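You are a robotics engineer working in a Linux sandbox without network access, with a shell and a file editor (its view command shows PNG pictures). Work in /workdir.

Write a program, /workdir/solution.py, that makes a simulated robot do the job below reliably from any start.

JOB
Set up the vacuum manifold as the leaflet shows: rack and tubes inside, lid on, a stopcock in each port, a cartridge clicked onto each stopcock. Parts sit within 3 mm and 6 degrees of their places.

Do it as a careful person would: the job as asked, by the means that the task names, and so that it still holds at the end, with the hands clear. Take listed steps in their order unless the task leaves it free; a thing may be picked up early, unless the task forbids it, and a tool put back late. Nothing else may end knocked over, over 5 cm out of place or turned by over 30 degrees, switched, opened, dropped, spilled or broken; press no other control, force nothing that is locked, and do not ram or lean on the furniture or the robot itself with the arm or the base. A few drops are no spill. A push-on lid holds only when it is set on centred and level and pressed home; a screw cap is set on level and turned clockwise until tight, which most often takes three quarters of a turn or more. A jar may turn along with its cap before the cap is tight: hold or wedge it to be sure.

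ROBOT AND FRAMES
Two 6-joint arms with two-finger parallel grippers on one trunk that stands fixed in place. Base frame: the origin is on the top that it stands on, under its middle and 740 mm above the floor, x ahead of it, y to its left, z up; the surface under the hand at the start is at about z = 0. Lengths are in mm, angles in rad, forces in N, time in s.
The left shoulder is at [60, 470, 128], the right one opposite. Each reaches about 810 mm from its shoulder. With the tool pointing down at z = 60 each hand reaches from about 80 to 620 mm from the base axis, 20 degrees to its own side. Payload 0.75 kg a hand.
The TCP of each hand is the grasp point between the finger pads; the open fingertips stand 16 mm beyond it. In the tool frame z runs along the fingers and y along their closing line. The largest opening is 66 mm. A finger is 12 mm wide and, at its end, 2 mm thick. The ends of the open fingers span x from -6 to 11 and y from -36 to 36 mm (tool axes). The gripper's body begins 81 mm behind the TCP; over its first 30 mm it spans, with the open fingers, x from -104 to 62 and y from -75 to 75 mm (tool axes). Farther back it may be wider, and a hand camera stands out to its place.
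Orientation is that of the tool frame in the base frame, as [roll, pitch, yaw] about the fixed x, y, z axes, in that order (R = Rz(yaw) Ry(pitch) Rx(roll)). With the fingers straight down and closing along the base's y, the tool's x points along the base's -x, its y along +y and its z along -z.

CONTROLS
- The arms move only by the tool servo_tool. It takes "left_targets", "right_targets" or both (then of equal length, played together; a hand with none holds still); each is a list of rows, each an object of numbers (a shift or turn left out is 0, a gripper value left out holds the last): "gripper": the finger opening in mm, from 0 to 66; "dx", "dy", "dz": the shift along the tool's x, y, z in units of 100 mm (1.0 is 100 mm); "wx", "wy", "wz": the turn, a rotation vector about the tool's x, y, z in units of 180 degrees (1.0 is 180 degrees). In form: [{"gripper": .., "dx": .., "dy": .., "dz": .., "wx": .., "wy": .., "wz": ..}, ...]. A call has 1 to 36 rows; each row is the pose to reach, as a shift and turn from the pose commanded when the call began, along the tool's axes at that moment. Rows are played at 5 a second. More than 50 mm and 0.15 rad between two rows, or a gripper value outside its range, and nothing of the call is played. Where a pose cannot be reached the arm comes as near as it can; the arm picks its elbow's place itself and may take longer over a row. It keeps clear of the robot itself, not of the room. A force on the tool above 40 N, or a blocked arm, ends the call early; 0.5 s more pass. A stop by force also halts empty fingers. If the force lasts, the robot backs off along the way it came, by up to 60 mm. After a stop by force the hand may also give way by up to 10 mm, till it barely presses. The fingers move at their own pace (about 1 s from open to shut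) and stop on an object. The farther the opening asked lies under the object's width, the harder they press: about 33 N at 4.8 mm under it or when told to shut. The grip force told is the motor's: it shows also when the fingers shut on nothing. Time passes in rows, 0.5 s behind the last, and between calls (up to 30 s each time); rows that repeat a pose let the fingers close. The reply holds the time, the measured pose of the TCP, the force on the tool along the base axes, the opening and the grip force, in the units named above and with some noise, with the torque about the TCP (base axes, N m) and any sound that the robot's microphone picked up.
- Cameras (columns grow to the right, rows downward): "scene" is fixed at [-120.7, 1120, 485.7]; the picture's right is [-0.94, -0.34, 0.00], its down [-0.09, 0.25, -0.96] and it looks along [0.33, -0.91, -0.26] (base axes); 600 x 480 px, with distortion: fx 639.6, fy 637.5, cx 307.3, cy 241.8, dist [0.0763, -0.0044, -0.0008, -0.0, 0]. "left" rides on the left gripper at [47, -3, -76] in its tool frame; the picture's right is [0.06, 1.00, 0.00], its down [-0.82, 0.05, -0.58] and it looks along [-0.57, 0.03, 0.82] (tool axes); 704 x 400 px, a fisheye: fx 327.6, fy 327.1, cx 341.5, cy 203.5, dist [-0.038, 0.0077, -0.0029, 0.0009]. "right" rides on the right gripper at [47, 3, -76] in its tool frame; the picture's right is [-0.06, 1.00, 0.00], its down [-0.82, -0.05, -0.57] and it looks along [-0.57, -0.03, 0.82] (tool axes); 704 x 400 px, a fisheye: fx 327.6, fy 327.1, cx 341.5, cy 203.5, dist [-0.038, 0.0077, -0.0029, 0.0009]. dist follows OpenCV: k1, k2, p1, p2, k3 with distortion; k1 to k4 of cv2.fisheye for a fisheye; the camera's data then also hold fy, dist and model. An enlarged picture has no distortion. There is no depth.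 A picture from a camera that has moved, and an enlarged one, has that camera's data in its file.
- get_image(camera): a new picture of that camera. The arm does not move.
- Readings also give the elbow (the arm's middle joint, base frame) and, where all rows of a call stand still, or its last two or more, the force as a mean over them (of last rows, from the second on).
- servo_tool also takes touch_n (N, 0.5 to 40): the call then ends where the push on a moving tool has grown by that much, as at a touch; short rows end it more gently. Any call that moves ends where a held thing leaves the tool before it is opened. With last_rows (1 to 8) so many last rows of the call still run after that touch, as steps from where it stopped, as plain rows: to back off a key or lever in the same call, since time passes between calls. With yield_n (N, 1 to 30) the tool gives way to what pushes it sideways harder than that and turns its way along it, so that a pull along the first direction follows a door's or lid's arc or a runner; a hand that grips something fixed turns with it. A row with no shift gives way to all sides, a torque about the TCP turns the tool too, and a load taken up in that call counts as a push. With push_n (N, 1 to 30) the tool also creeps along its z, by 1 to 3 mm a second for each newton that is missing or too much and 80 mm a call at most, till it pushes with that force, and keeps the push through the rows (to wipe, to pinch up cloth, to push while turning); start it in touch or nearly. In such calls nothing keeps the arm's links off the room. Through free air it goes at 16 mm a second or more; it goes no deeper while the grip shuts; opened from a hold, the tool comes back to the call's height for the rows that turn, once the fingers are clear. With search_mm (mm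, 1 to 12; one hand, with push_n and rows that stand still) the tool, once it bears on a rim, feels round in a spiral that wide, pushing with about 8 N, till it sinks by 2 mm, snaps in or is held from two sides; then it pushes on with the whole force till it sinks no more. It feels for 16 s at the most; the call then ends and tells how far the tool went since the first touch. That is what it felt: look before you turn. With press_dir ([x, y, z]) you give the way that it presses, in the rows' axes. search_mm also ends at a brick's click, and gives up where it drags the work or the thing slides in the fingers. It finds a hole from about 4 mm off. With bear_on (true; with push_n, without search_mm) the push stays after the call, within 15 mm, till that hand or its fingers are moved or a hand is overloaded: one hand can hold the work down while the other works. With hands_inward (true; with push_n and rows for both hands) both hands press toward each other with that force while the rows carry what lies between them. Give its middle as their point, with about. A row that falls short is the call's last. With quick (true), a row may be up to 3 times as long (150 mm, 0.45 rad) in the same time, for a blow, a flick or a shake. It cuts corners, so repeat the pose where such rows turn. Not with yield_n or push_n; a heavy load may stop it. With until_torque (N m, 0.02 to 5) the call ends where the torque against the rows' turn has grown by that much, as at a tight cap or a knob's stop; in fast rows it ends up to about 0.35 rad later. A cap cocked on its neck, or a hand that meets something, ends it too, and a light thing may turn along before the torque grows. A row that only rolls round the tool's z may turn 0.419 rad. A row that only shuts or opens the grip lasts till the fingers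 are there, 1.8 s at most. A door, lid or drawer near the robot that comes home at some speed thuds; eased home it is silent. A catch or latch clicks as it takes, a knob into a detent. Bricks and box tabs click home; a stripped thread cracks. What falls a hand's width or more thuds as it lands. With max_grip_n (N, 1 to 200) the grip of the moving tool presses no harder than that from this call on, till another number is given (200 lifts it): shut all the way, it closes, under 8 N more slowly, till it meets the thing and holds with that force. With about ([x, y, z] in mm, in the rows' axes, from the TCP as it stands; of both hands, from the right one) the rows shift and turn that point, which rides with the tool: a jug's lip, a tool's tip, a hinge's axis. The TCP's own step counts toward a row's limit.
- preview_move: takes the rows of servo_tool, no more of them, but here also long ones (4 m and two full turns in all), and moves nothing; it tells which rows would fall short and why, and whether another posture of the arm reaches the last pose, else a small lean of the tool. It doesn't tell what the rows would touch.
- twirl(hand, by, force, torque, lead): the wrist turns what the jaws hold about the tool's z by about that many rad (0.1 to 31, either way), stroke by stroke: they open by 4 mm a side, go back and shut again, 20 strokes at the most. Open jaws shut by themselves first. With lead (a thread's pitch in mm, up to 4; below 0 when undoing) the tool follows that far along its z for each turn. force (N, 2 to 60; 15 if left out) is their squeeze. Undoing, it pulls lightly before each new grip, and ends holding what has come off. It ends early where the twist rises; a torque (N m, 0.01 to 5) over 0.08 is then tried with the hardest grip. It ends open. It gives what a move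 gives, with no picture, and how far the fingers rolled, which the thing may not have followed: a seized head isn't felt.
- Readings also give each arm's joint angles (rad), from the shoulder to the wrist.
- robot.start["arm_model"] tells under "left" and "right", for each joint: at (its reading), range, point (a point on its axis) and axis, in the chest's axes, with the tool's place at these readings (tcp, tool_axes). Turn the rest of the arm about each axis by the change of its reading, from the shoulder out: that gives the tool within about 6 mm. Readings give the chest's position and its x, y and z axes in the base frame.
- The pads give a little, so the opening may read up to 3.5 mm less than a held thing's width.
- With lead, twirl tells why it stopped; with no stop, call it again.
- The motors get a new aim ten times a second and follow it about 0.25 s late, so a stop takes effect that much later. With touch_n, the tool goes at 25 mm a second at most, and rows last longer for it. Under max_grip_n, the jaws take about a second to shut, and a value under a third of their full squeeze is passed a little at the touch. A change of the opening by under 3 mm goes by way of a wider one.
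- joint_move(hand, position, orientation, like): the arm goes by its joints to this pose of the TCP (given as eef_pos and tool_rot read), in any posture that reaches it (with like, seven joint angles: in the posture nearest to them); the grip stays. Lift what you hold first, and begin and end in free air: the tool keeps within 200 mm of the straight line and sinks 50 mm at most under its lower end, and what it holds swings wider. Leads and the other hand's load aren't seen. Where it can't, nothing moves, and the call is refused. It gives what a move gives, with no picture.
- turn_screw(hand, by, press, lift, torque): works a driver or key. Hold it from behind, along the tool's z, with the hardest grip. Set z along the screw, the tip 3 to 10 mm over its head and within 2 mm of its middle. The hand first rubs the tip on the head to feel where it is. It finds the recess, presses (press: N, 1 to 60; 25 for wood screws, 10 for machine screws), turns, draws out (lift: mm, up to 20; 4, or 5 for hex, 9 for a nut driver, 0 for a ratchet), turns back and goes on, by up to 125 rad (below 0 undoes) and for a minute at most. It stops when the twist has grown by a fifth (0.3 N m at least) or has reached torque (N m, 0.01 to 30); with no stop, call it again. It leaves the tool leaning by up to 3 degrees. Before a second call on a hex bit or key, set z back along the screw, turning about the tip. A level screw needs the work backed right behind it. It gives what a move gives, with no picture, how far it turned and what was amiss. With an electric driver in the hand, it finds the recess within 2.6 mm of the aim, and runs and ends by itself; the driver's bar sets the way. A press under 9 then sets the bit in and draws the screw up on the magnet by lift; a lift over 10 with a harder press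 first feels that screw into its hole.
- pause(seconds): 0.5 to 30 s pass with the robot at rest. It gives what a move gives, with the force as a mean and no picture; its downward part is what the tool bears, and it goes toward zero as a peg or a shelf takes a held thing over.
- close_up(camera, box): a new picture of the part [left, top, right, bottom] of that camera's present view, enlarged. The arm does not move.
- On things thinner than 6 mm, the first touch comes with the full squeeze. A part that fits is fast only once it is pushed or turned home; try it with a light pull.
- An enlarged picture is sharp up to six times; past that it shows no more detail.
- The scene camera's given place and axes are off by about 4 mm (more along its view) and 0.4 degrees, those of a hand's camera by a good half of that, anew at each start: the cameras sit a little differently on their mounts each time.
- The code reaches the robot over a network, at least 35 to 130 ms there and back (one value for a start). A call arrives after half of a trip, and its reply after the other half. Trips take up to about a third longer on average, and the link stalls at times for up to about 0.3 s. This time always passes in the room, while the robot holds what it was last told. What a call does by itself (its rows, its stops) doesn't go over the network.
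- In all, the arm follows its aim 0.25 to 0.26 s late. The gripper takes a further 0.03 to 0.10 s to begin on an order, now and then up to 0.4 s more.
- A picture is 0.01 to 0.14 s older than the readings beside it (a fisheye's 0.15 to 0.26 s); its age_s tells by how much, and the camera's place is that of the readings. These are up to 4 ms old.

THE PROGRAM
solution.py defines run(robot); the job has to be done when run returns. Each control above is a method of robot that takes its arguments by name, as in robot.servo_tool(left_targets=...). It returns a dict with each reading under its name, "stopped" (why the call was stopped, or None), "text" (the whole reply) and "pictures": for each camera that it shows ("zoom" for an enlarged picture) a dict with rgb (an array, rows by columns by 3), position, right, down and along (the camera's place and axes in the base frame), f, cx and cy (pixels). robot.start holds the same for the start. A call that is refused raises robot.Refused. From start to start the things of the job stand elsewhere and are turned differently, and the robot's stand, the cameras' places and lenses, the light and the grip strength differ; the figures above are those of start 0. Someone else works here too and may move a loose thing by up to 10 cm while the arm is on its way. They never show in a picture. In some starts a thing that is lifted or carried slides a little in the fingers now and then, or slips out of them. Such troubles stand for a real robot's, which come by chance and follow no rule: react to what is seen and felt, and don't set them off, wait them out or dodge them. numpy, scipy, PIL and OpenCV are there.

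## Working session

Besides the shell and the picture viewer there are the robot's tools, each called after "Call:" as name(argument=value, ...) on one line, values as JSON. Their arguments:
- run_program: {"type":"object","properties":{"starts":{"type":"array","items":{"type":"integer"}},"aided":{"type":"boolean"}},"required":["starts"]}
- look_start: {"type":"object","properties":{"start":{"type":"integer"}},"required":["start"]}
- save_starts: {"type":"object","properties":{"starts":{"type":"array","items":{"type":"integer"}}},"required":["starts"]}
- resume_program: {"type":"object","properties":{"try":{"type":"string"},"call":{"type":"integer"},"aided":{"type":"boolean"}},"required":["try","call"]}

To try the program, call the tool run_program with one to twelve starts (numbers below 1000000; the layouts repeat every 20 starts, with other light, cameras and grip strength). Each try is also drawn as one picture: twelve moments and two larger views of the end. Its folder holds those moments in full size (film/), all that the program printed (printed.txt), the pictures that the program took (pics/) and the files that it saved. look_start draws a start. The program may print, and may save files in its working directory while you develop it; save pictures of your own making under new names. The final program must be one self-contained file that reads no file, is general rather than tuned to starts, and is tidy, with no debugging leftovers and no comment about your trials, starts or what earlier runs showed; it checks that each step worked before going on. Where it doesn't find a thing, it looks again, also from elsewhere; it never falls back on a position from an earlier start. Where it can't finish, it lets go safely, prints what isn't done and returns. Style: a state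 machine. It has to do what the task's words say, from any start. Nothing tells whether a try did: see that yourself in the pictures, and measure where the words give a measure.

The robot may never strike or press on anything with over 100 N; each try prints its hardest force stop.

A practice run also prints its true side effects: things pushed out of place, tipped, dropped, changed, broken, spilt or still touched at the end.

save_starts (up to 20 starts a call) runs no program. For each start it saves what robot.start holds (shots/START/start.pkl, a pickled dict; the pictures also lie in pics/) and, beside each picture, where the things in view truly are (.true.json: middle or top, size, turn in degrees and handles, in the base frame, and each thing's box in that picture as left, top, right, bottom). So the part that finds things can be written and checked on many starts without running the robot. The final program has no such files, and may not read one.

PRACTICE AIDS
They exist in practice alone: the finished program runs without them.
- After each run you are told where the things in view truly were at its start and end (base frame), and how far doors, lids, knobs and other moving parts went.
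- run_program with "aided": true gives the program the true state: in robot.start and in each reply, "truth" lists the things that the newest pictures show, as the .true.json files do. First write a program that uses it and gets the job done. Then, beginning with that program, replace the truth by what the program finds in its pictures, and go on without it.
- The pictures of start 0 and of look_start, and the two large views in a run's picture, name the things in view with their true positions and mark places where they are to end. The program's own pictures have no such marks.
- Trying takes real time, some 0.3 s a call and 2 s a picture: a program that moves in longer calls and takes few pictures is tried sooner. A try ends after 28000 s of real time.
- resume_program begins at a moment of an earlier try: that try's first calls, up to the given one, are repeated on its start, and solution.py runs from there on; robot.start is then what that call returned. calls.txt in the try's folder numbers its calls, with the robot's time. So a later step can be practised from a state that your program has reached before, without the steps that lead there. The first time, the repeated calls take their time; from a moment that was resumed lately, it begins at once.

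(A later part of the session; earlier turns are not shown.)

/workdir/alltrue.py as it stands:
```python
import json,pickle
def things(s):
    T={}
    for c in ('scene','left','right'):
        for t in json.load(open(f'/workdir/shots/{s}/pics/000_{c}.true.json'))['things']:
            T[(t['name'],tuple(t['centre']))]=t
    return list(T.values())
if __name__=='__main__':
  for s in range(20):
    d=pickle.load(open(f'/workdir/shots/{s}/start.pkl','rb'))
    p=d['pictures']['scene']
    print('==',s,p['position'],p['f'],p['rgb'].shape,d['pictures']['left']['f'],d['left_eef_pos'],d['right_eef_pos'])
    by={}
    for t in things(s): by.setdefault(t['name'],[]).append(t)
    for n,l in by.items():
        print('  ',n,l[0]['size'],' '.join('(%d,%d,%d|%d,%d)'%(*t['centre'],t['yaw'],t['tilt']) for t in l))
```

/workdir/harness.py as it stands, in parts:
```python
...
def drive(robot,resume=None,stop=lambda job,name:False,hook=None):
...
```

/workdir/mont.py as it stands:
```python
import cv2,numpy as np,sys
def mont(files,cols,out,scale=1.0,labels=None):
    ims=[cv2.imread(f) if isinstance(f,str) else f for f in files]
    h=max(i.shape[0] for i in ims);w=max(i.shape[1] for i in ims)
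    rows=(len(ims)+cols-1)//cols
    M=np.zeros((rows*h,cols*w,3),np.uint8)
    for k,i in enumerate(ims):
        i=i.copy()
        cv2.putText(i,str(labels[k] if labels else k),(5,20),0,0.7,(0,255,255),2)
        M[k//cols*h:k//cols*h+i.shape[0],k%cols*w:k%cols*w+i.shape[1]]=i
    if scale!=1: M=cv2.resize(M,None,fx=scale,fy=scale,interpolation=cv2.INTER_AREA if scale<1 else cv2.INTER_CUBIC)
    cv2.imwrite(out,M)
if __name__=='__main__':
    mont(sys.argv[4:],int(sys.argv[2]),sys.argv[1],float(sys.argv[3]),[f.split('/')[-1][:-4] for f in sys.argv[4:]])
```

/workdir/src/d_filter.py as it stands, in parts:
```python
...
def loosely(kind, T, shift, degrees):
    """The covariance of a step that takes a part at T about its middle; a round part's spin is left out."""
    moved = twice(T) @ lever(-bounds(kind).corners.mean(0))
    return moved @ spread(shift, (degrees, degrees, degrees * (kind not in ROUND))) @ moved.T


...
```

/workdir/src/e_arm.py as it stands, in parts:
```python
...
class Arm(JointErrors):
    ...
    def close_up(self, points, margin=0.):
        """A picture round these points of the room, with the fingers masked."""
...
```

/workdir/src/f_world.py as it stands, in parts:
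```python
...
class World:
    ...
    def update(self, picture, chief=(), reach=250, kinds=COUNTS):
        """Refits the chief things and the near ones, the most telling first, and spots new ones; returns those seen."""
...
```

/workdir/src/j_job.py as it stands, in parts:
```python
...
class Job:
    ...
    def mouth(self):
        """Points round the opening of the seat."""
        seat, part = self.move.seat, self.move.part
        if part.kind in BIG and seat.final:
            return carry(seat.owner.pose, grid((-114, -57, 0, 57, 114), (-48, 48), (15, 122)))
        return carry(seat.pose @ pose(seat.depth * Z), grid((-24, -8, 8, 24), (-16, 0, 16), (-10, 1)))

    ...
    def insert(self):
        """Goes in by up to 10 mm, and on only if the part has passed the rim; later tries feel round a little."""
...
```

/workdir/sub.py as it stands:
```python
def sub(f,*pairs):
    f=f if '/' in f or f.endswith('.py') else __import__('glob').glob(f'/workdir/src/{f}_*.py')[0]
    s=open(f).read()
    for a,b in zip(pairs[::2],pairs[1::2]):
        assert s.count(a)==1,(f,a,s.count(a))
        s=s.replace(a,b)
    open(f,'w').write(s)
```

```bash
cd /workdir; cat src/j_job.py src/k_run.py; cat build.py; cat solution.py; cat harness.py
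```

```text
# ---------------------------------------------------------------- the job

WEIGHTS = {'rack': 1.2, 'lid': 2.}
PRESSES = {'lid': 18, 'stopcock': 14, 'cartridge': 16}
LIMITS = (.55, .65, .75, .85, np.inf)  # the misfit that is let pass, by how often the part has been righted


class Job:
    """The state machine: each state is a method that returns the next one."""

    def __init__(self, robot):
        self.robot, self.hands = robot, Hands(robot)
        self.world, self.arms = self.hands.world, self.hands.arms
        self.planner, self.count = Planner(self.world, self.arms), Counter()
        self.move, self.origin, self.free_height, self.stopping = None, None, 0, False

    def step(self, state):
        try:
            return state()
        except Exception as trouble:
            print(f'{state.__name__}: {trouble}')
            if self.tries(('trouble', self.progress()), 16):
                return self.recover
            return self.give_up if self.tries('last steps', 6) else self.report

    def tries(self, what, most):
        """Counts a try, and tells whether it is still allowed."""
        self.count[what] += 1
        return self.count[what] <= most

    def seated(self, *kinds):
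        return [part for part in self.world.things if part.kind in kinds and part.seat and part.seat.final]

    def progress(self):
        return len(self.seated(*SEATS))

    def amiss(self, part):
        """Whether a seated part should be righted."""
        rightings = self.count['right', part]
        return misfit(part, part.seat, True) > LIMITS[min(rightings, 4)] if part.settled else rightings < 3

    def aim(self, height, aside=(0, 0)):
        """The tool's pose that holds the part that high over its seat."""
        return self.move.seat.owner.pose @ pose((*aside, height)) @ self.move.goal @ inverse(self.move.part.local)

    def astray(self):
        """The step from the part's goal to where it is, in the axes of the seat's owner."""
        return between(self.move.goal, self.move.part.seen_from(self.move.seat.owner)[0])

    def mouth(self):
        """Points round the opening of the seat."""
        seat, part = self.move.seat, self.move.part
        if part.kind in BIG and seat.final:
            return carry(seat.owner.pose, grid((-114, -57, 0, 57, 114), (-48, 48), (15, 122)))
        return carry(seat.pose @ pose(seat.depth * Z), grid((-24, -8, 8, 24), (-16, 0, 16), (-10, 1)))

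    def look(self, margin=30, seat=False):
        """Looks at the part, and at its seat too if told; returns the things seen."""
        arm, part = self.move.arm, self.move.part
        points, chief = (np.r_[part.corners, self.mouth()], (part, self.move.seat.owner)) if seat else (part.corners, (part,))
        return self.world.update(arm.close_up(points, margin), chief)

    def holding(self):
        return -5 < self.move.arm.gap - self.move.width < 3

    # ------------------------------------------------------------ finding the things

    def begin(self):
        for arm in self.arms:
            arm.wake()
            self.hands.park(arm)
        return self.survey

    def survey(self):
        self.hands.survey()
        if self.world.clutter > 110:
            if (any(map(self.world.missing, BIG)) or self.hands.unseen.sum() > 55) and self.tries('survey', 25):
                return self.survey
            self.world.clutter = 110
        return self.search

    def search(self):
        visits, most = self.hands.visits, 3 + self.count['survey', self.progress()] // 2
        hints = [hint for hint in self.world.hints if len(visits(hint)) < most and self.world.missing(hint.kind)]
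        if not hints:
            return self.choose
        self.hands.examine(min(hints, key=lambda hint: 1000 * len(visits(hint)) + norm(hint.at - self.arms[1].pose[:3, 3])))
        return self.search

    def inspect(self):
        """Views what has been put together so far."""
        shut = self.seated('lid')
        parts = self.seated('lid', 'stopcock', 'cartridge') if shut else self.seated('rack', 'tube')
        points = np.concatenate([carry(part.pose, part.box.corners[1::2] + Z) for part in parts or self.world.all('tank')])
        self.world.update(self.hands.view(points, 270), parts + self.world.all('tank'), 400)
        return self.choose

    # ------------------------------------------------------------ choosing the next move

    def choose(self):
        world, planner, progress = self.world, self.planner, self.progress()
        self.move, planner.whim = None, 1.5 * self.count['trouble', progress]
        if self.stopping or not self.tries(('choose', progress), 70):
            return self.finish
        planner.take_stock()
        kind = next((kind for kind in SEATS if len(self.seated(kind)) < COUNTS[kind]), None)
        if kind and (world.missing(SEATS[kind][0]) or len(world.all(kind)) == len(self.seated(kind)) or kind in BIG and world.missing(kind)):
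            return self.survey if self.tries(('survey', progress), 25) else self.finish
        rightings = sum(self.count['right', part] for part in self.seated('rack', 'cartridge'))
        if kind in (*BIG, None) and self.tries(('inspect', kind, rightings), 2):
            return self.inspect
        covered = self.seated('rack', 'tube') * len(self.seated('lid')) + [part.seat.owner for part in self.seated('cartridge')]
        covered += self.seated('rack') * (kind == 'tube')
        for part in self.seated(*SEATS):
            if part not in covered and self.amiss(part):
                self.move = planner.righting(part)
                if self.move:
                    return self.approach
                self.count['right', part] += 1
        if not kind:
            return self.finish
        self.move = planner.next_move(kind)
        if self.move:
            return self.approach
        if world.missing(kind) and self.tries(('survey', progress), 8):
            return self.survey
        raise Trouble(f'no way to move a {kind}')

    # ------------------------------------------------------------ taking a part

    def approach(self):
        arm, part = self.move.arm, self.move.part
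        before = part.pose
        self.hands.go(arm, [joints(arm.side, before @ self.move.grip @ pose(-BACK * Z))])
        if clearance(arm, arm.q[None], OPEN)[0, 0] > 5:
            arm.grip(OPEN)
        if part not in self.look(40) and part not in self.look(90):
            return self.miss
        change = between(before, part.pose)
        if norm(change[:3]) > 9 or norm(change[3:]) > 9 * DEG or (part.seat is self.move.seat and not self.amiss(part)):
            return self.choose
        arm.grip(self.move.opening)
        return self.close_in

    def miss(self):
        """The part does not show where it should: it is looked for from elsewhere."""
        part = self.move.part
        seen = self.world.update(self.hands.view(carry(part.pose, part.box.corners * 1.3), 240), [part], 400)
        if part.settled:
            self.count['right', part] += 1
        elif part not in seen:
            self.hands.lose(part)
        raise Trouble(f'the {part.kind} did not show where it was')

    def close_in(self):
        arm, part = self.move.arm, self.move.part
        arm.glide(part.pose @ self.move.grip @ pose(-25 * Z), 6)
        if part not in self.look() and part not in self.look(70) and part.misses:
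            raise Trouble(f'the {part.kind} is not in front of the fingers')
        return self.grasp

    def grasp(self):
        arm, part, grip = self.move.arm, self.move.part, self.move.grip
        arm.glide(part.pose @ grip, 2.5)
        arm.grip(0)
        if not self.holding():
            part.blur(loosely(part.kind, part.local, 3, 200 / part.box.size))
            raise Trouble(f'the fingers missed the {part.kind}')
        self.origin = part.seat or Seat(self.world.table, part.pose, 0, False)
        self.free_height, self.count['jam'], arm.clicked = part.pose[2, 3] + lift_of(part), 0, False
        arm.held, part.settled = part, False
        part.attach(arm, loosely(part.kind, inverse(grip), 1.3, 130 / part.box.size))
        ends = (place(grip, 10 * Z)[2] + np.array([[-8], [8]])) * grip[2, :3]  # the fingers centre these points of its axis
        slope = np.c_[[Y, Y], np.cross(ends, Y)]
        part.observe(arm, inverse(grip), slope.T @ slope / .4 ** 2)
        if part.seat is not self.move.seat:
            return self.lift
        self.count['right', part], self.count['in hand', part] = self.count['right', part] + 1, 0
        self.look(15, True)
        return self.right

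    def lift(self):
        arm, part = self.move.arm, self.move.part
        arm.push = WEIGHTS.get(part.kind, 0) * Z
        arm.glide(pose(max(self.free_height - part.pose[2, 3], 0) * Z) @ arm.pose, 3)
        if part.seat:
            part.seat.owner.jostle()
        part.seat = None
        if not self.holding():
            raise Trouble(f'the {part.kind} slipped out')
        if part not in self.look(15):
            part.blur(loosely(part.kind, part.local, 2, 400 / part.box.size))
            self.look(50)
        return self.carry

    # ------------------------------------------------------------ seating it

    def carry(self):
        arm, part, planner = self.move.arm, self.move.part, self.planner
        wanted = [self.move.seat] + planner.free(part.kind) if self.count['jam'] < 9 and not self.stopping else []
        self.move = replan(self.move, wanted + planner.free(part.kind, STATIONS) + [self.origin] + planner.spots(part)) or self.move
        seat, seen = self.move.seat, []
        for glances in (2 * (part.kind in BIG) or self.count['jam'] > 0, 1):
            for _ in range(glances * (seat.depth > 0)):
                self.hands.glance(arm, self.aim(seat.depth + HOVER), self.mouth())
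                seen += self.world.update(arm.close_up(self.mouth(), 30), [seat.owner])
            if glances and seat.depth and seat.owner.misses and all(thing.base is not seat.owner.base for thing in seen):
                return self.find_owner
            self.hands.go(arm, [joints(arm.side, self.aim(seat.depth + HOVER))])
            seen += self.look(15, True)
            if seat.owner in seen or not seat.depth:
                break
        return self.align if seat.depth else self.lay

    def find_owner(self):
        owner = self.move.seat.owner.base
        self.hands.lose(owner)
        while self.world.missing(owner.kind) and self.tries('find owner', 12):
            self.hands.survey()
        if self.world.missing(owner.kind):
            return self.give_up
        return self.carry

    def lay(self):
        self.move.arm.glide(self.aim(0), 2.5, 0)
        return self.release

    def align(self):
        arm, seat = self.move.arm, self.move.seat
        arm.push = WEIGHTS.get(self.move.part.kind, 0) * Z
        self.free_height, arm.clicked = seat.pose[2, 3] + seat.depth + 12, False
        arm.glide(self.aim(seat.depth + 9), 2.5)
        self.look(8, True)
        return self.insert

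    def insert(self):
        """Goes in by up to 10 mm, and on only if the part has passed the rim; later tries feel round a little."""
        arm, part, seat = self.move.arm, self.move.part, self.move.seat
        for peck in range(1 + 3 * (self.count['jam'] > 0)):
            aside = turned(Z, 2.1 * peck + 2.4 * self.count['jam'])[:2, 0] * (peck > 0) * min(.8 + .2 * self.count['jam'], 2)
            arm.glide(self.aim(seat.depth + 4, aside), 1.5)
            arm.glide(self.aim(max(seat.depth - 10, 0), aside), 1.3, 0)
            if self.astray()[2] > seat.depth - 4.5:
                arm.press(5)
                arm.ease()
            if self.astray()[2] < seat.depth - (1 if part.kind in MARKS and seat.final else 3):
                if seat.depth > 20:
                    arm.glide(self.aim(0), 3, 0)
                return self.press
        return self.jammed

    def right(self):
        """Shifts and turns a part that is in its seat."""
        arm, part, seat = self.move.arm, self.move.part, self.move.seat
        step = twice(seat.owner.pose) @ offset(part, seat, True)
        arm.glide(nudged(part.pose, step) @ inverse(part.local), 1, 0)
        if part.clicked:
            seat.owner.blur(PLAY['stopcock'])
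        self.move = self.move._replace(goal=home(part, seat))
        return self.press

    def press(self):
        arm, part, seat = self.move.arm, self.move.part, self.move.seat
        snaps, arm.push = seat.final and part.kind == 'cartridge', 0 * Z
        arm.press(PRESSES.get(part.kind, 4) if seat.final and not part.clicked else 4)
        if snaps and not (arm.clicked or part.clicked):
            arm.press(5)
        arm.ease()
        part.clicked |= snaps and arm.clicked
        seat.owner.jostle()
        self.look(8, True)
        if not part.clicked and (self.astray()[2] < -7 or norm(self.astray()[:2]) > 9):
            self.count['jam'] += 1
            raise Trouble(f'the {part.kind} has missed its seat')
        if not part.clicked and not sunk(part, seat):
            return self.jammed
        part.clicked = snaps and (part.clicked or not self.tries(('silent', part), 1))
        if seat.final and not snaps and misfit(part, seat, True) > .45 and self.tries(('in hand', part), 2):
            return self.right
        return self.release

    def jammed(self):
        """The part bears on something: most times a new look from close by will do."""
        self.count['jam'] += 1
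        print(f'the {self.move.part.kind} did not go in')
        if not self.count['jam'] % 3:
            raise Trouble('taking it out for a new approach')
        if self.astray()[2] < self.move.seat.depth - 10:
            self.move.arm.glide(pose((self.free_height - self.move.part.pose[2, 3]) * Z) @ self.move.arm.pose, 3)
        return self.align

    def release(self):
        arm, part, seat = self.move.arm, self.move.part, self.move.seat
        arm.push = 0 * Z
        arm.grip(self.move.width + 6)
        arm.held, part.seat = None, seat if seat.depth else None
        part.attach(seat.owner, loosely(part.kind, self.move.goal, 1, 60 / part.box.size) * (1 if seat.depth else 9))
        if part.clicked:
            part.reset(seat.owner, seat.local @ turned(Z, heading(part.local[:3, 0])), PLAY[part.kind])
            part.settled = True
        arm.back_off(self.move.width + 6)
        return self.check

    def check(self):
        part, seat = self.move.part, self.move.seat
        if part not in self.look(15, True) + [part] * part.settled and part not in self.look(60, True) and (part.misses or not seat.depth):
            return self.miss
        return self.choose

    # ------------------------------------------------------------ trouble, and the end

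    def recover(self):
        arm = self.move.arm if self.move else None
        if arm and arm.held:
            arm.grip(0)
            if self.holding():
                self.count['jam'] += self.count['trouble', self.progress()] > 4
                return self.release if arm.held.clicked or arm.held.seat is self.move.seat else self.lift
            return self.dropped
        move, self.move = self.move, None
        if move and (arm.gap < move.width or move.part.distance(arm.pose[None, :3, 3]) < 30):
            arm.back_off(move.opening)
        return self.search if self.world.clutter == 110 else self.survey

    def dropped(self):
        """The part has left the fingers: if it was over its seat or its old place, it is looked for there first."""
        arm, part = self.move.arm, self.move.part
        arm.held, arm.push = None, 0 * Z
        under = [seat for seat in (self.move.seat, self.origin) if norm((part.pose - seat.pose)[:2, 3]) < 8]
        if not under:
            self.hands.lose(part)
            return self.recover
        seat = under[0]
        part.reset(seat.owner, home(part, seat), loosely(part.kind, seat.local, 3, 300 / part.box.size))
        part.seat = seat if seat.depth else None
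        arm.back_off(self.move.opening)
        return self.miss

    def give_up(self):
        """What is held is put back; then nothing more is begun."""
        self.stopping = True
        if self.move and self.move.arm.held and self.count['last steps'] < 4:
            return self.recover
        if self.move and self.move.arm.held:
            return self.set_down
        return self.finish

    def set_down(self):
        """Lowers the part straight onto what is under it."""
        arm = self.move.arm
        for _ in range(30):
            before = arm.pose[2, 3]
            arm.glide(pose(-15 * Z) @ arm.pose, 2, 0)
            if arm.pose[2, 3] > before - 6:
                break
        self.move = self.move._replace(seat=Seat(self.world.table, self.move.part.pose, 0, False))
        return self.release

    def finish(self):
        for arm in self.arms:
            self.hands.park(arm)
        return self.report

    def report(self):
        for kind in SEATS:
            done = [part for part in self.seated(kind) if part.settled and misfit(part, part.seat, True) < 1]
            if len(done) < COUNTS[kind]:
                print(f'not done: {COUNTS[kind] - len(done)} of {COUNTS[kind]} {kind}(s) not seen in place')


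def run(robot):
    job = Job(robot)
    state = job.begin
    while state:
        state = job.step(state)
import glob,sys
open(sys.argv[1] if len(sys.argv)>1 else 'final.py','w').write(''.join(open(f).read() for f in sorted(glob.glob('/workdir/src/[a-y]_*.py'))))
import sys; sys.path.insert(0,'/workdir')
from harness import *
def run(robot):
    drive(robot)
from dv import *
import dv,traceback
real_print=print
class Spy:
    verbose=False
    def __init__(s,robot,log,n=0): s.r=robot;s.start=robot.start;s.n=n;s.log=log;s.t=0;s.last=robot.start
    def __getattr__(s,k):
        f=getattr(s.r,k)
        if not callable(f) or k=='Refused': return f
        def call(**kw):
            r=f(**kw);s.n+=1;s.t=r.get('time_s',s.t);s.last=r
            if r.get('stopped'): s.log('    STOP '+str(r['stopped'])[:150])
            if k=='servo_tool':
                side='left' if 'left_targets' in kw else 'right';s.log(f"      {s.n} {len(kw[side+'_targets'])}r f{r1(r[side+'_contact_force'])} z{r[side+'_eef_pos'][2]}") if s.verbose else None
            odd=[l for l in r['text'].splitlines() if l.strip() and not l.startswith(('left','right','chest','time'))]
            if odd and k!='close_up': s.log(f'    TEXT {s.n} '+' | '.join(odd)[:200])
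            if k=='close_up' and 'truth' in r: pickle.dump(r['truth'],open(f'st/t{Recorder.me.n:03d}.pkl','wb'))
            return r
        return call
_track=World.track
def track(self,pic,th,*a,**k):
    self.lastfit=None;r=_track(self,pic,th,*a,**k);f=self.lastfit;self.lastfit=None
    if r is not None and f and hasattr(Recorder,'me'): Recorder.me.notes.append(f"{th.kind[:5] if ' ' not in th.kind else th.kind[0]+'T'}{'*'*isinstance(th.parent,Arm)}{'+' if r else '-'}{f.matched*10:.0f}"+('' if r else f'(c{f.colour:.1f}l{f.least:.1f}s{f.surprise:.0f})'))
    return r
_locate=World.locate
def locate(self,*a,**k):
    f=_locate(self,*a,**k);self.lastfit=max(f,self.lastfit,key=lambda f:f.merit) if getattr(self,'lastfit',None) else f;return f
World.track=track;World.locate=locate
_adopt=World.adopt
def adopt(self,pic,kind,f):
    _adopt(self,pic,kind,f)
    if hasattr(Recorder,'me'): Recorder.me.notes.append(f'NEW:{kind[:5]}{f.matched*100:.0f}')
World.adopt=adopt
def r1(v): return '('+' '.join(f'{x:.1f}' for x in v)+')'
def drive(robot,resume=None,stop=lambda job,name:False,hook=None):
    out=open('log.txt','w',buffering=1);log=lambda s:real_print(s,file=out);spy=Spy(robot,log);dv.print=lambda s:log('!! '+s)
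    if resume: job,name,spy.n=restore(resume,spy);state=getattr(job,name)
    if not resume: job=Job(spy);state=job.begin
    rec=Recorder(job);rec.notes=[];job.log=None
    if hook: state=hook(job,spy,log) or state
    while state:
        name=state.__name__;rec.save(f'c{spy.n:04d}',(job,name,spy.n));n0,p0=spy.n,rec.n;rec.notes.clear()
        if stop(job,name): break
        if name=='choose' and not resume and not hasattr(rec,'found'):
            rec.found=1;pickle.dump([(t.kind,t.pose) for t in job.world.things],open('world.pkl','wb'));log('FOUND '+str([len(job.world.all(k)) for k in COUNTS]))
        def wrapped(state=state):
            try: return state()
            except (Trouble,robot.Refused): raise
            except Exception: log(traceback.format_exc());raise
        wrapped.__name__=name;cpu=time.process_time()
        try: state=job.step(wrapped)
        except Exception: real_print(traceback.format_exc()[-400:]);state=None
        m=job.move;o=f'c{n0} p{p0} {spy.t:.0f}s {name} '
        if m and name=='choose': o+=f'== {m.part.kind} at {r1(m.part.middle)} {m.arm.side} cost {m.cost:.1f} tilt {np.arccos(-m.grip[2,2])/DEG:.0f} seat {r1(m.seat.local[:3,3])}{"" if m.seat.final else " RELAY"} '
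        if m and name in('approach','close_in','grasp','lift'): 
            d=between(inverse(m.grip),m.part.seen_from(m.arm)[0]);o+=f'{r1(d[:3])}{r1(d[3:]/DEG)} gap {m.arm.gap:.1f} '
        if m and name in('carry','align','insert','right','lay','press','release','check'): d=job.astray();o+=f'{r1(d[:3])}{r1(d[3:]/DEG)} '
        if time.process_time()-cpu>5: o+=f'cpu{time.process_time()-cpu:.0f} '
        log(o+' '.join(rec.notes))
    rec.save('end',job)
    real_print('cpu',round(time.process_time()),[len(job.seated(k)) for k in SEATS],'troubles',sum(v for k,v in job.count.items() if k[0]=='trouble'))
    return job,spy
```

```bash
cd /workdir; cat dry.py; cat dv.py; (OMP_NUM_THREADS=1 timeout 500 python dry.py v 0 > /tmp/d0.txt 2>&1 &  OMP_NUM_THREADS=1 timeout 500 python dry.py v 1 > /tmp/d1.txt 2>&1; wait); tail -30 /tmp/d0.txt; tail -30 /tmp/d1.txt
```

```text
"ideal motion, true poses: tests planner, routes and the state logic"
from dv import *
import dv,traceback
from alltrue import things
NMS={'vacuum tank':'tank','collection rack':'rack','manifold lid':'lid','collection tube':'tube','stopcock':'stopcock','extraction cartridge':'cartridge'}
class R(Fake):
    class Refused(Exception): pass
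def follow(s,path,*a,**k): s.reading=np.array(path[-1]);Dry.moves+=1
def grip(s,g): s.gap=g if g else Dry.job.move.width-1.5
def press(s,f): s.clicked=True
Arm.follow,Arm.grip,Arm.press,Arm.ease,Arm.wake=follow,grip,press,lambda s:0,lambda s:0
Arm.close_up=lambda s,*a:None
World.update=lambda s,p,chief=(),*a:list(chief)
class Dry: moves=0
def scatter_parts(w,kind,n,rng,lying=.8):
    for _ in range(n):
        while 1:
            lie=rng.random()<lying;xy=rng.uniform((40,-470),(590,200));yaw=rng.uniform(-np.pi,np.pi)
            if kind=='cartridge': T=turned(Y,88.3*DEG)@pose(-37*Z);z=8.9
            elif lie: T=turned(Y,90*DEG)@turned(Z,rng.choice([0,np.pi,0,np.pi,-np.pi/2])+rng.normal(0,.2))@pose(-18.5*Z);z=6.4
            else: T=np.eye(4);z=0
            T=pose((*xy,z),yaw*Z)@T;c=carry(T,bounds(kind).corners);c=np.r_[c,[c.mean(0)]]
            if min(t.distance(c).min() if t.kind!='leaflet' else t.distance(c).min()-10 for t in w.things)>12 and min(s.distance(c).min() for s in ROOM[1:])>15 and norm(xy)<680: break
        w.add(kind,None,T,spread(.1,.1))
def layout(s):
    "kind,pose list: found in a run if there is one, else from the truth"
    f=f'/workdir/worlds/{s%20}.pkl'
    if os.path.exists(f): return pickle.load(open(f,'rb'))
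    out=[]
    for t in things(s%20):
        k=NMS[t['name']];Rm=turned(Z,t['yaw']*DEG)@turned(Y,t['tilt']*DEG);out.append((k,pose(t['centre'])@Rm@pose(-bounds(k).corners.mean(0)*(k=='tank',k in('tank','stopcock'),1))))
    L=[T for k,T in out if k=='lid'][0];out.append(('parts tray',pose((L[0,3]+105,L[1,3],0))))
    tb=np.array([T for k,T in out if k=='tube']);out.append(('tube tray',pose((*tb[:,:2,3].mean(0),0),(heading(tb[0,:3,0])+np.pi/2)*Z)@pose((-61,0,0))))
    tank=[T for k,T in out if k=='tank'][0]
    if tank[0,3]<400: out.append(('leaflet',pose((510,-10,0),-np.pi/2*Z)))
    return out
def build(s):
    job=Dry.job=Job(R(s));w=job.world;rng=np.random.default_rng(s)
    for k,T in layout(s):
        if s<20 or k not in('stopcock','cartridge'): w.add(k,None,T,spread(.1,.1))
    scatter_parts(w,'stopcock',6-len(w.all('stopcock')),rng,.5);scatter_parts(w,'cartridge',6-len(w.all('cartridge')),rng)
    w.clutter=110
    for a in job.arms: a.reading=joints(a.side,pose((300,SHOULDERS[a.side][1],330))@pointing(0,0))
    return job
def dry(s,verbose=False):
    job=build(s);state=job.choose;o=[];t0=time.process_time();dv.print=lambda m:o.append('!'+m.split(':')[0]+'('+m.split(': ')[-1][:22]+')')
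    n=0
    while state:
        name=state.__name__
        def wrapped(state=state):
            try: return state()
            except Trouble: raise
            except Exception: print(traceback.format_exc());raise SystemExit
        wrapped.__name__=name
        state=job.step(wrapped);m=job.move
        if name=='choose' and m:
            o.append(f"{m.part.kind[0].upper() if m.part.pose[2,2]>.9 else m.part.kind[0]}{m.arm.side[0]}{m.cost:.0f}"+('' if m.seat.final else '>st' if m.seat.depth else '>tb')+('>sh' if m.part.seat and m.part.seat.final else ''))
        if sum(x[0]=='!' for x in o)>3 or len(o)>34 or time.process_time()-t0>250: break
    ok=job.progress()==20
    print(s,'OK' if ok else 'FAIL',round(time.process_time()-t0),' '.join(o if verbose else [x for x in o if '>' in x or x[0]=='!']),*([] if ok else [(t.kind[0],*t.middle.round().astype(int).tolist()) for t in job.world.things if t.kind in SEATS and not(t.seat and t.seat.final)]),flush=True)
    return job
if __name__=='__main__':
    for s in sys.argv[1:]:
        if s!='v': dry(int(s),'v' in sys.argv)
import json,pickle,glob,sys,time
for _f in sorted(glob.glob('/workdir/src/[a-y]_*.py')): exec(compile(open(_f).read(),_f,'exec'))
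from mont import mont
import lib
np.set_printoptions(precision=2,suppress=True,linewidth=200)
def load(f):
    p=json.load(open(f[:-4]+'.json'));p['rgb']=cv2.imread(f)[...,::-1].copy();return p
def edger(solids,pic,px=5):
    return lambda M: outline(solids,inverse(M)[:3,3],max(px*norm(M[:3,3])/pic.f,.3))
def overlay(rgb,pic,items,k=1.,crop=False,gamma=1):
    img=(255*(rgb[...,::-1]/255.)**gamma).astype(np.uint8);img=cv2.resize(img,None,fx=k,fy=k,interpolation=cv2.INTER_CUBIC if k>1 else cv2.INTER_AREA);al=[]
    for it in items:
        solids,M=it[:2];col=it[2] if len(it)>2 else (0,255,0)
        P=outline(solids,inverse(M)[:3,3],max(5*norm(M[:3,3])/pic.f/k,.2))[0];u=pic.pixels(carry(M,P));u=(u[pic.shows(u)]+.5)*k-.5;al.append(u)
        for p in u: cv2.circle(img,(int(p[0]*16),int(p[1]*16)),10,col,-1,cv2.LINE_AA,4)
    if crop and len(np.concatenate(al)):
        u=np.concatenate(al);a=np.maximum(u.min(0)-25,0).astype(int);b=(u.max(0)+25).astype(int);img=img[a[1]:b[1],a[0]:b[0]]
    return img
def shape(make,p0,views,iters=4,prior=.05,verbose=False):
    "views: dicts pic,M,S,(M0),(args); joint refinement of shape parameters"
    from scipy.spatial import cKDTree
    p=np.array(p0,float)
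    for it in range(iters):
        A=np.eye(len(p))*prior;b=prior*(np.array(p0)-p)
        for v in views:
            pic=v['pic'];mk=lambda p:make(*p,**v.get('args',{}));sol=mk(p);M0=v.get('M0',v['M'])
            F=Fit(pic,edger(sol,pic),v['M'],M0,v['S'],(6,3,2))
            if not F.count: continue
            M=v['M']=F.M;v['fit']=F;eye=inverse(M)[:3,3]
            P,T,S,C=edger(sol,pic)(M);Q=carry(M,P);at=pic.pixels(Q);k=pic.shows(at);P,T,S,C,Q,at=P[k],T[k],S[k],C[k],Q[k],at[k]
            al=unit(pic.pixels(carry(M,P+.1*T))-at);n=al[:,::-1]*[-1,1];n*=np.sign(((pic.pixels(carry(M,P+.1*S))-at)*n).sum(1))[:,None]
            off,st=Fit.peaks(pic,at,al,n,C,8);sg=3 if it<iters-2 else 1.5;w=st/(1+(off/sg)**2)**2;j=w.argmax(1);r=np.arange(len(P));w=w[r,j];e=off[r,j]
            sl=np.c_[n,-(n*Q[:,:2]).sum(1)/Q[:,2]]*pic.f/Q[:,2:];J=np.c_[sl,np.cross(Q-M[:3,3],sl)];Js=[]
            def cloud(sol):
                E=[x for s in sol for x in s.edges(eye,.25)];return np.concatenate([x[0] for x in E]),np.concatenate([x[1] for x in E])
            for i in range(len(p)):
                pp=p.copy();pp[i]+=.1;Pc,Tc=cloud(mk(pp));jj=cKDTree(Pc).query(P)[1];d=Pc[jj]-P;d-=(d*Tc[jj]).sum(1)[:,None]*Tc[jj];d[norm(d)>.4]=0;d[norm(d)<.006]=0
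                Js.append(((d@M[:3,:3].T)*sl).sum(1)/.1)
            Js=np.array(Js).T;W=w*.15;Si=np.linalg.inv(v['S']);Hi=np.linalg.inv((J.T*W)@J+Si);B=(Js.T*W)@J
            A+=(Js.T*W)@Js-B@Hi@B.T;b+=(Js.T*W)@e-B@Hi@((J.T*W)@e-Si@between(M0,M))
        p+=np.linalg.solve(A,b)
        if verbose: print(p)
    return p,np.sqrt(np.diag(np.linalg.inv(A)))
class Fake:
    def __init__(s,st): s.start=pickle.load(open(f'/workdir/shots/{st%20}/start.pkl','rb'))
COL={'tank':(0,255,0),'rack':(0,255,255),'lid':(0,0,255),'tube tray':(255,0,255),'parts tray':(255,255,0),'tube':(0,128,255),'stopcock':(255,0,0),'cartridge':(0,0,255),'leaflet':(0,200,0),'fingertips':(0,255,0)}
def draw(rgb,pic,w,k=1.,gamma=.8,only=None):
    img=(255*(rgb[...,::-1]/255.)**gamma).astype(np.uint8);img=cv2.resize(img,None,fx=k,fy=k,interpolation=cv2.INTER_CUBIC if k>1 else cv2.INTER_AREA)
    for t in w.things:
        M=t.seen_from(pic.arm.lens)[0]
        if M[2,3]<20 or (only and t.kind not in only) or w.share(pic,t.kind,M,t)==0: continue
        P=w.edges(pic,t.kind,t)(M)[0];u=pic.pixels(carry(M,P));u=(u[pic.shows(u)]+.5)*k-.5
        for p in u[::1 if k>.8 else 2]: cv2.circle(img,(int(p[0]*16),int(p[1]*16)),10,COL[t.kind],-1,cv2.LINE_AA,4)
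    return img
import copyreg,os
class Recorder:
    "dev only: saves the world before each picture is used, so that the vision can be replayed offline"
    def __init__(s,h,root=None):
        s.n=0;os.makedirs('st',exist_ok=True);s.root=root or h
        Recorder.me=s
    def save(s,name,obj):
        class P(pickle.Pickler):
            def persistent_id(self,o): return 'robot' if hasattr(o,'servo_tool') else None
        with open(f'st/{name}.pkl','wb') as f: P(f).dump(obj)
def restore(f,robot=None):
    class U(pickle.Unpickler):
        def persistent_load(self,i): return robot
    out=U(open(f,'rb')).load()
    for t in (out[0] if isinstance(out,tuple) else out).world.nodes:
        if isinstance(t,Arm) and not hasattr(t,'waves'): t.waves={}
        if isinstance(t,Thing): t.solids,t.box=SHAPES[t.kind],bounds(t.kind);t.__dict__.setdefault('settled',False)
    return out
_develop=Arm.develop
def _dev(self,data):
    r=getattr(Recorder,'me',None)
    if r: r.save(f'p{r.n:03d}',(r.root,self));r.n+=1
    return _develop(self,data)
Arm.develop=_dev
def shot(run,i):
    "the state just before picture i, and that picture"
    root,a=restore(f'/workdir/runs/{run}/st/p{i:03d}.pkl');p=load(sorted(glob.glob(f'/workdir/runs/{run}/pics/*zoom.png'))[i-len(glob.glob(f'/workdir/runs/{run}/st/p*.pkl'))])
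    return root,a,p,a.develop(p)
0 OK 66 Rl2 Tl3 Tl3 Tl2 Tl2 Tl2 Tl2 Lr3 sr8 Sr3 Sr3 Sl3 Sr3 Sl3 cr22 cr19 cr9 cr9 cr9 cr7
1 OK 81 Rl3 Tl5 Tl3 Tl3 Tl2 Tl2 Tl2 Lr3 Sr3 Sr3 Sl3 Sr3 Sl4 Sr3 cr7 cl9 cr5 cr6 cr7 cr13>tb cr6
```

```bash
cd /workdir; cat slides.py inhand.py; python slides.py 033; grep -v TEXT runs/033_start111/log.txt | grep -n -A12 "== lid"
```

```text
from harness import *
import re
for d in sorted(glob.glob(f'runs/{sys.argv[1]}*')):
    L=[l.split() for l in open(d+'/log.txt') if re.match(r'c\d+ p\d+',l)];o=[];g=None;last=None
    for l in L:
        if l[3] in('carry','align','insert','lay'):
            job,name,n=restore(f'{d}/st/{"c%04d"%int(l[0][1:])}.pkl');m=job.move
            if not m or not m.arm.held: continue
            ref=inverse(m.grip) if l[3]=='carry' else last
            c=pose(m.part.box.corners.mean(0));s=between(ref@c,m.part.local@c);last=m.part.local
            if norm(s[:3])>3.5 or norm(s[3:])>6*DEG: o.append(f'{l[0]} {l[3][:2]} {m.part.kind[:4]} {norm(s[:3]):.0f}mm {norm(s[3:])/DEG:.0f}d')
    print(d[5:],o)
from harness import *
run=sys.argv[1];fs=[];ii=[int(x) for x in sys.argv[2].split(',')]
for i in ii:
    job,a,p,pic=shot(run,i);job2=restore(f'runs/{run}/st/p{i+1:03d}.pkl')[0];h=job2.move.part
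    C=inverse(a.mount);u,v=np.meshgrid(np.arange(400)-200,np.arange(400)-200);R=a.mount[:3,:3].T
    # common virtual view: look at the TCP
    z=unit(place(C,0*Z));x=unit(np.cross(Y,z));y=np.cross(z,x);rays=(u[...,None]*x+v[...,None]*y)/420+z
    # camera pose in the picture includes the zoom rotation
    P=inverse(camera_pose(p))@frames(a.side,a.reading)[6]@a.mount
    px=pic.pixels(rays@P[:3,:3].T).astype(np.float32)
    img=cv2.remap(p['rgb'][...,::-1],px,None,cv2.INTER_LINEAR);fs.append(f'/tmp/o{len(fs):02d}.png');cv2.imwrite(fs[-1],img);print(i,h.local[:3,3])
mont(fs,len(fs),'v/a.png',1,[str(i) for i in ii])
033_start106 ['c415 al lid 5mm 1d', 'c611 ca stop 2mm 25d', 'c613 al stop 1mm 11d', 'c865 ca cart 4mm 1d']
033_start109 []
033_start110 ['c528 ca cart 4mm 1d']
033_start111 ['c264 al lid 12mm 0d', 'c299 al stop 2mm 17d']
033_start112 ['c267 al lid 7mm 1d', 'c312 ca lid 7mm 1d', 'c379 ca lid 7mm 1d', 'c446 ca lid 7mm 2d', 'c715 ca cart 5mm 1d']
033_start113 ['c260 al lid 4mm 0d', 'c501 in cart 4mm 4d', 'c654 la cart 3mm 6d']
033_start114 ['c613 ca cart 4mm 1d']
033_start115 []
113:c247 p86 646s choose == lid at (243.9 -277.1 23.6) right cost 2.7 tilt 15 seat (0.0 0.0 114.0) 
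114-c247 p86 660s approach (-1.3 1.8 70.3)(0.1 -0.0 -0.1) gap 42.0 lid+9 cartr+7
115-c252 p87 662s close_in (-0.2 -1.7 25.7)(0.2 -0.1 0.1) gap 42.0 lid+9
116-c254 p88 668s grasp (-0.3 0.1 -0.1)(-0.2 0.0 -0.0) gap 31.3 
117-c256 p88 672s lift (-0.9 0.0 -0.3)(-0.2 -0.0 -0.0) gap 31.3 lid*+9
118-c258 p89 690s carry (0.2 0.9 9.5)(-0.1 -0.3 -0.2) cpu7 lid*-5(c0.5l0.2s11) tank+9 lid*-5(c0.5l0.1s8) tank+10 lid*+8
119-c264 p92 694s align (-0.8 -0.6 15.4)(-0.2 -0.1 0.1) lid*+9
120-c266 p93 704s insert (0.8 0.8 6.2)(0.2 0.5 0.2) 
121-!! the lid did not go in
122-c270 p93 704s jammed 
123-c270 p93 706s align (0.9 1.5 14.4)(-0.1 -0.4 0.0) lid*+9
124-c272 p94 717s insert (2.5 -0.6 3.8)(-0.1 -0.0 -0.0) 
125-c276 p94 721s press (2.6 -0.3 -0.3)(-0.3 0.5 0.1) lid*+9 cartr+8
--
145:c317 p106 824s choose == lid at (342.6 -3.4 134.7) right cost 2.5 tilt 15 seat (0.0 0.0 114.0) 
146-c317 p106 834s approach (-0.3 -0.9 71.1)(0.2 -0.1 0.1) gap 41.5 lid+9 stopc+9
147-c321 p107 838s close_in (-4.0 1.0 24.0)(0.2 -0.7 0.1) gap 41.5 lid+9 stopc+9
148-c323 p108 843s grasp (2.6 0.0 -0.0)(-0.1 -0.1 0.1) gap 31.4 lid*+9 stopc+9 cartr+8
149-c326 p109 848s right (1.4 0.4 1.3)(-0.1 -0.2 -0.2) 
150-c327 p109 852s press (1.4 1.0 -0.2)(-0.3 0.5 -0.2) lid*+9 stopc+9 cartr+8
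151-c330 p110 858s release (2.2 -0.5 -0.0)(-0.5 0.4 -0.2) 
152-c332 p110 858s check (1.9 0.7 -0.3)(-0.4 0.4 -0.2) lid+9 stopc+9
153-c333 p111 858s choose == stopcock at (407.9 -139.2 19.0) right cost 3.2 tilt 15 seat (-22.0 0.0 18.8) 
154-c333 p111 870s approach (1.4 1.0 71.2)(-0.5 -0.4 -0.2) gap 22.6 stopc+8 tank+9
155-c337 p112 873s close_in (1.3 1.3 26.3)(-0.2 -0.3 -0.0) gap 22.6 stopc+8
156-c339 p113 879s grasp (-0.1 -0.0 0.7)(0.0 0.1 0.1) gap 11.0 
157-c341 p113 883s lift (-0.3 -0.3 0.6)(1.0 -1.0 1.4) gap 11.0 stopc*+8 tank+7
--
164:c355 p118 910s choose == lid at (343.8 -3.3 134.6) right cost 2.5 tilt 15 seat (0.0 0.0 114.0) 
165-c355 p118 916s approach (0.8 1.4 70.1)(0.1 0.2 0.2) gap 41.9 lid+9 stopc+10 stopc+9
166-c359 p119 919s close_in (0.1 2.5 25.3)(-0.2 -0.1 0.3) gap 41.9 lid+9 stopc+9 stopc+9
167-c361 p120 925s grasp (0.1 -0.1 -0.3)(0.3 -0.3 0.4) gap 31.6 lid*+8 stopc+8 cartr+8 stopc+8
168-c364 p121 930s right (2.4 -0.4 2.1)(-0.1 -0.1 -0.1) 
169-c365 p121 934s press (1.5 0.6 0.5)(-0.1 0.4 -0.2) lid*+8 stopc+9 cartr+7 stopc+9
170-c368 p122 941s release (0.2 -0.3 1.1)(-0.3 0.8 -0.3) 
171-c370 p122 941s check (2.7 -0.4 0.4)(-0.4 0.4 -0.2) lid+8 stopc+9 stopc+9
172-c371 p123 941s choose == stopcock at (333.1 -145.6 18.8) right cost 3.0 tilt 15 seat (22.0 0.0 18.8) 
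173-c371 p123 952s approach (-0.2 -1.0 70.0)(0.0 -0.1 0.2) gap 22.5 stopc+8 tank+7
174-c375 p124 955s close_in (0.2 0.7 25.0)(-0.1 -0.2 0.1) gap 22.5 stopc+8 tank+10
175-c377 p125 960s grasp (-0.4 0.2 1.2)(-0.2 0.0 0.0) gap 10.4 
176-c379 p125 965s lift (-0.5 -0.3 0.6)(0.9 -0.3 1.9) gap 10.4 stopc*+8 tank+9
```

```bash
cd /workdir; python inhand.py 033_start111 88,89,90,91
```

```text
88 [ 9.88  0.02 35.7 ]
89 [ 9.89 -0.04 35.72]
90 [ 9.92 -0.06 35.7 ]
91 [12.83 -0.13 47.2 ]
```

View /workdir/v/a.png

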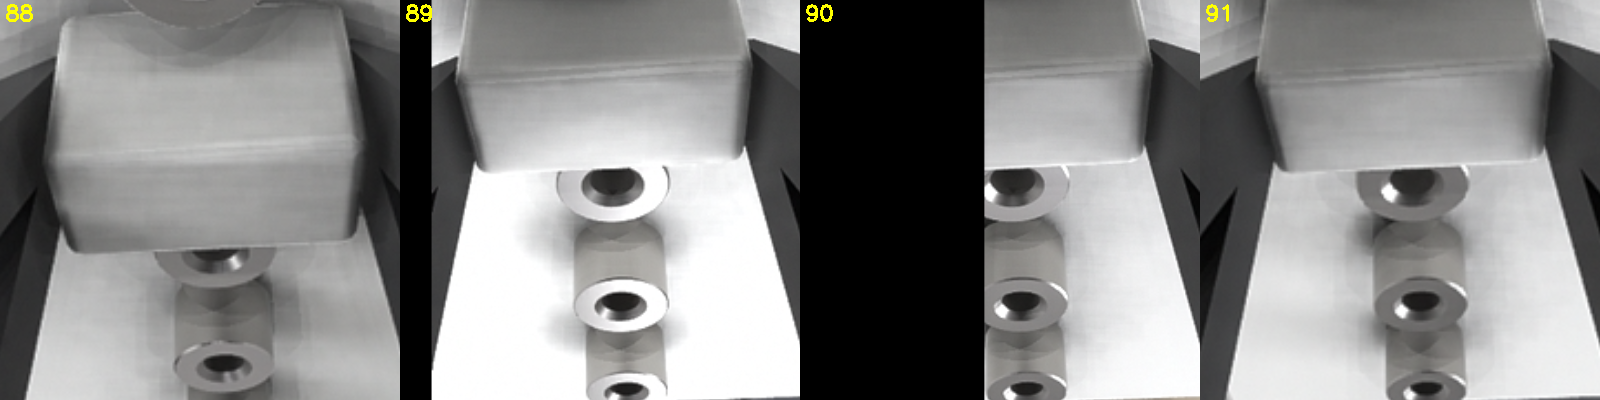

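```bash
cd /workdir; cat sub.py; cat > /tmp/e.py <<'EOF'
from sub import sub
sub('j','''self.world.update(arm.close_up(self.mouth(), 30), [seat.owner])''','''self.world.update(arm.close_up(self.mouth(), 30), [part, seat.owner])''')
sub('d','''        return loosely(self.kind, self.local, 3, 400 / self.box.size)''','''        return loosely(self.kind, self.local, 5 if self.kind in BIG else 3, 400 / self.box.size)''')
EOF
PYTHONPATH=. python /tmp/e.py
python - <<'EOF'
s=open('/workdir/dv.py').read()
s=s.replace("import json,pickle,glob,sys,time\nfor _f in sorted(glob.glob('/workdir/src/[a-y]_*.py'))","import json,pickle,glob,sys,time,os\nfor _f in sorted(glob.glob(os.environ.get('SRC','/workdir/src')+'/[a-y]_*.py'))")
open('/workdir/dv.py','w').write(s)
EOF
cat > snap.sh <<'EOF'
#!/bin/bash
# snap.sh NNN : freeze the sources and make the dev solution use them
rm -rf /workdir/snap/$1; mkdir -p /workdir/snap; cp -r /workdir/src /workdir/snap/$1
cat > /workdir/solution.py <<EOT
import sys,os; sys.path.insert(0,'/workdir'); os.environ['SRC']='/workdir/snap/$1'
from harness import *
def run(robot):
    drive(robot)
EOT
EOF
chmod +x snap.sh; ./snap.sh 034; cat solution.py; df -h /workdir | tail -1; du -sh runs
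```

```text
def sub(f,*pairs):
    f=f if '/' in f or f.endswith('.py') else __import__('glob').glob(f'/workdir/src/{f}_*.py')[0]
    s=open(f).read()
    for a,b in zip(pairs[::2],pairs[1::2]):
        assert s.count(a)==1,(f,a,s.count(a))
        s=s.replace(a,b)
    open(f,'w').write(s)
import sys,os; sys.path.insert(0,'/workdir'); os.environ['SRC']='/workdir/snap/034'
from harness import *
def run(robot):
    drive(robot)
/dev/vda        252G  7.2G   75G   9% /
5.5G	runs
```

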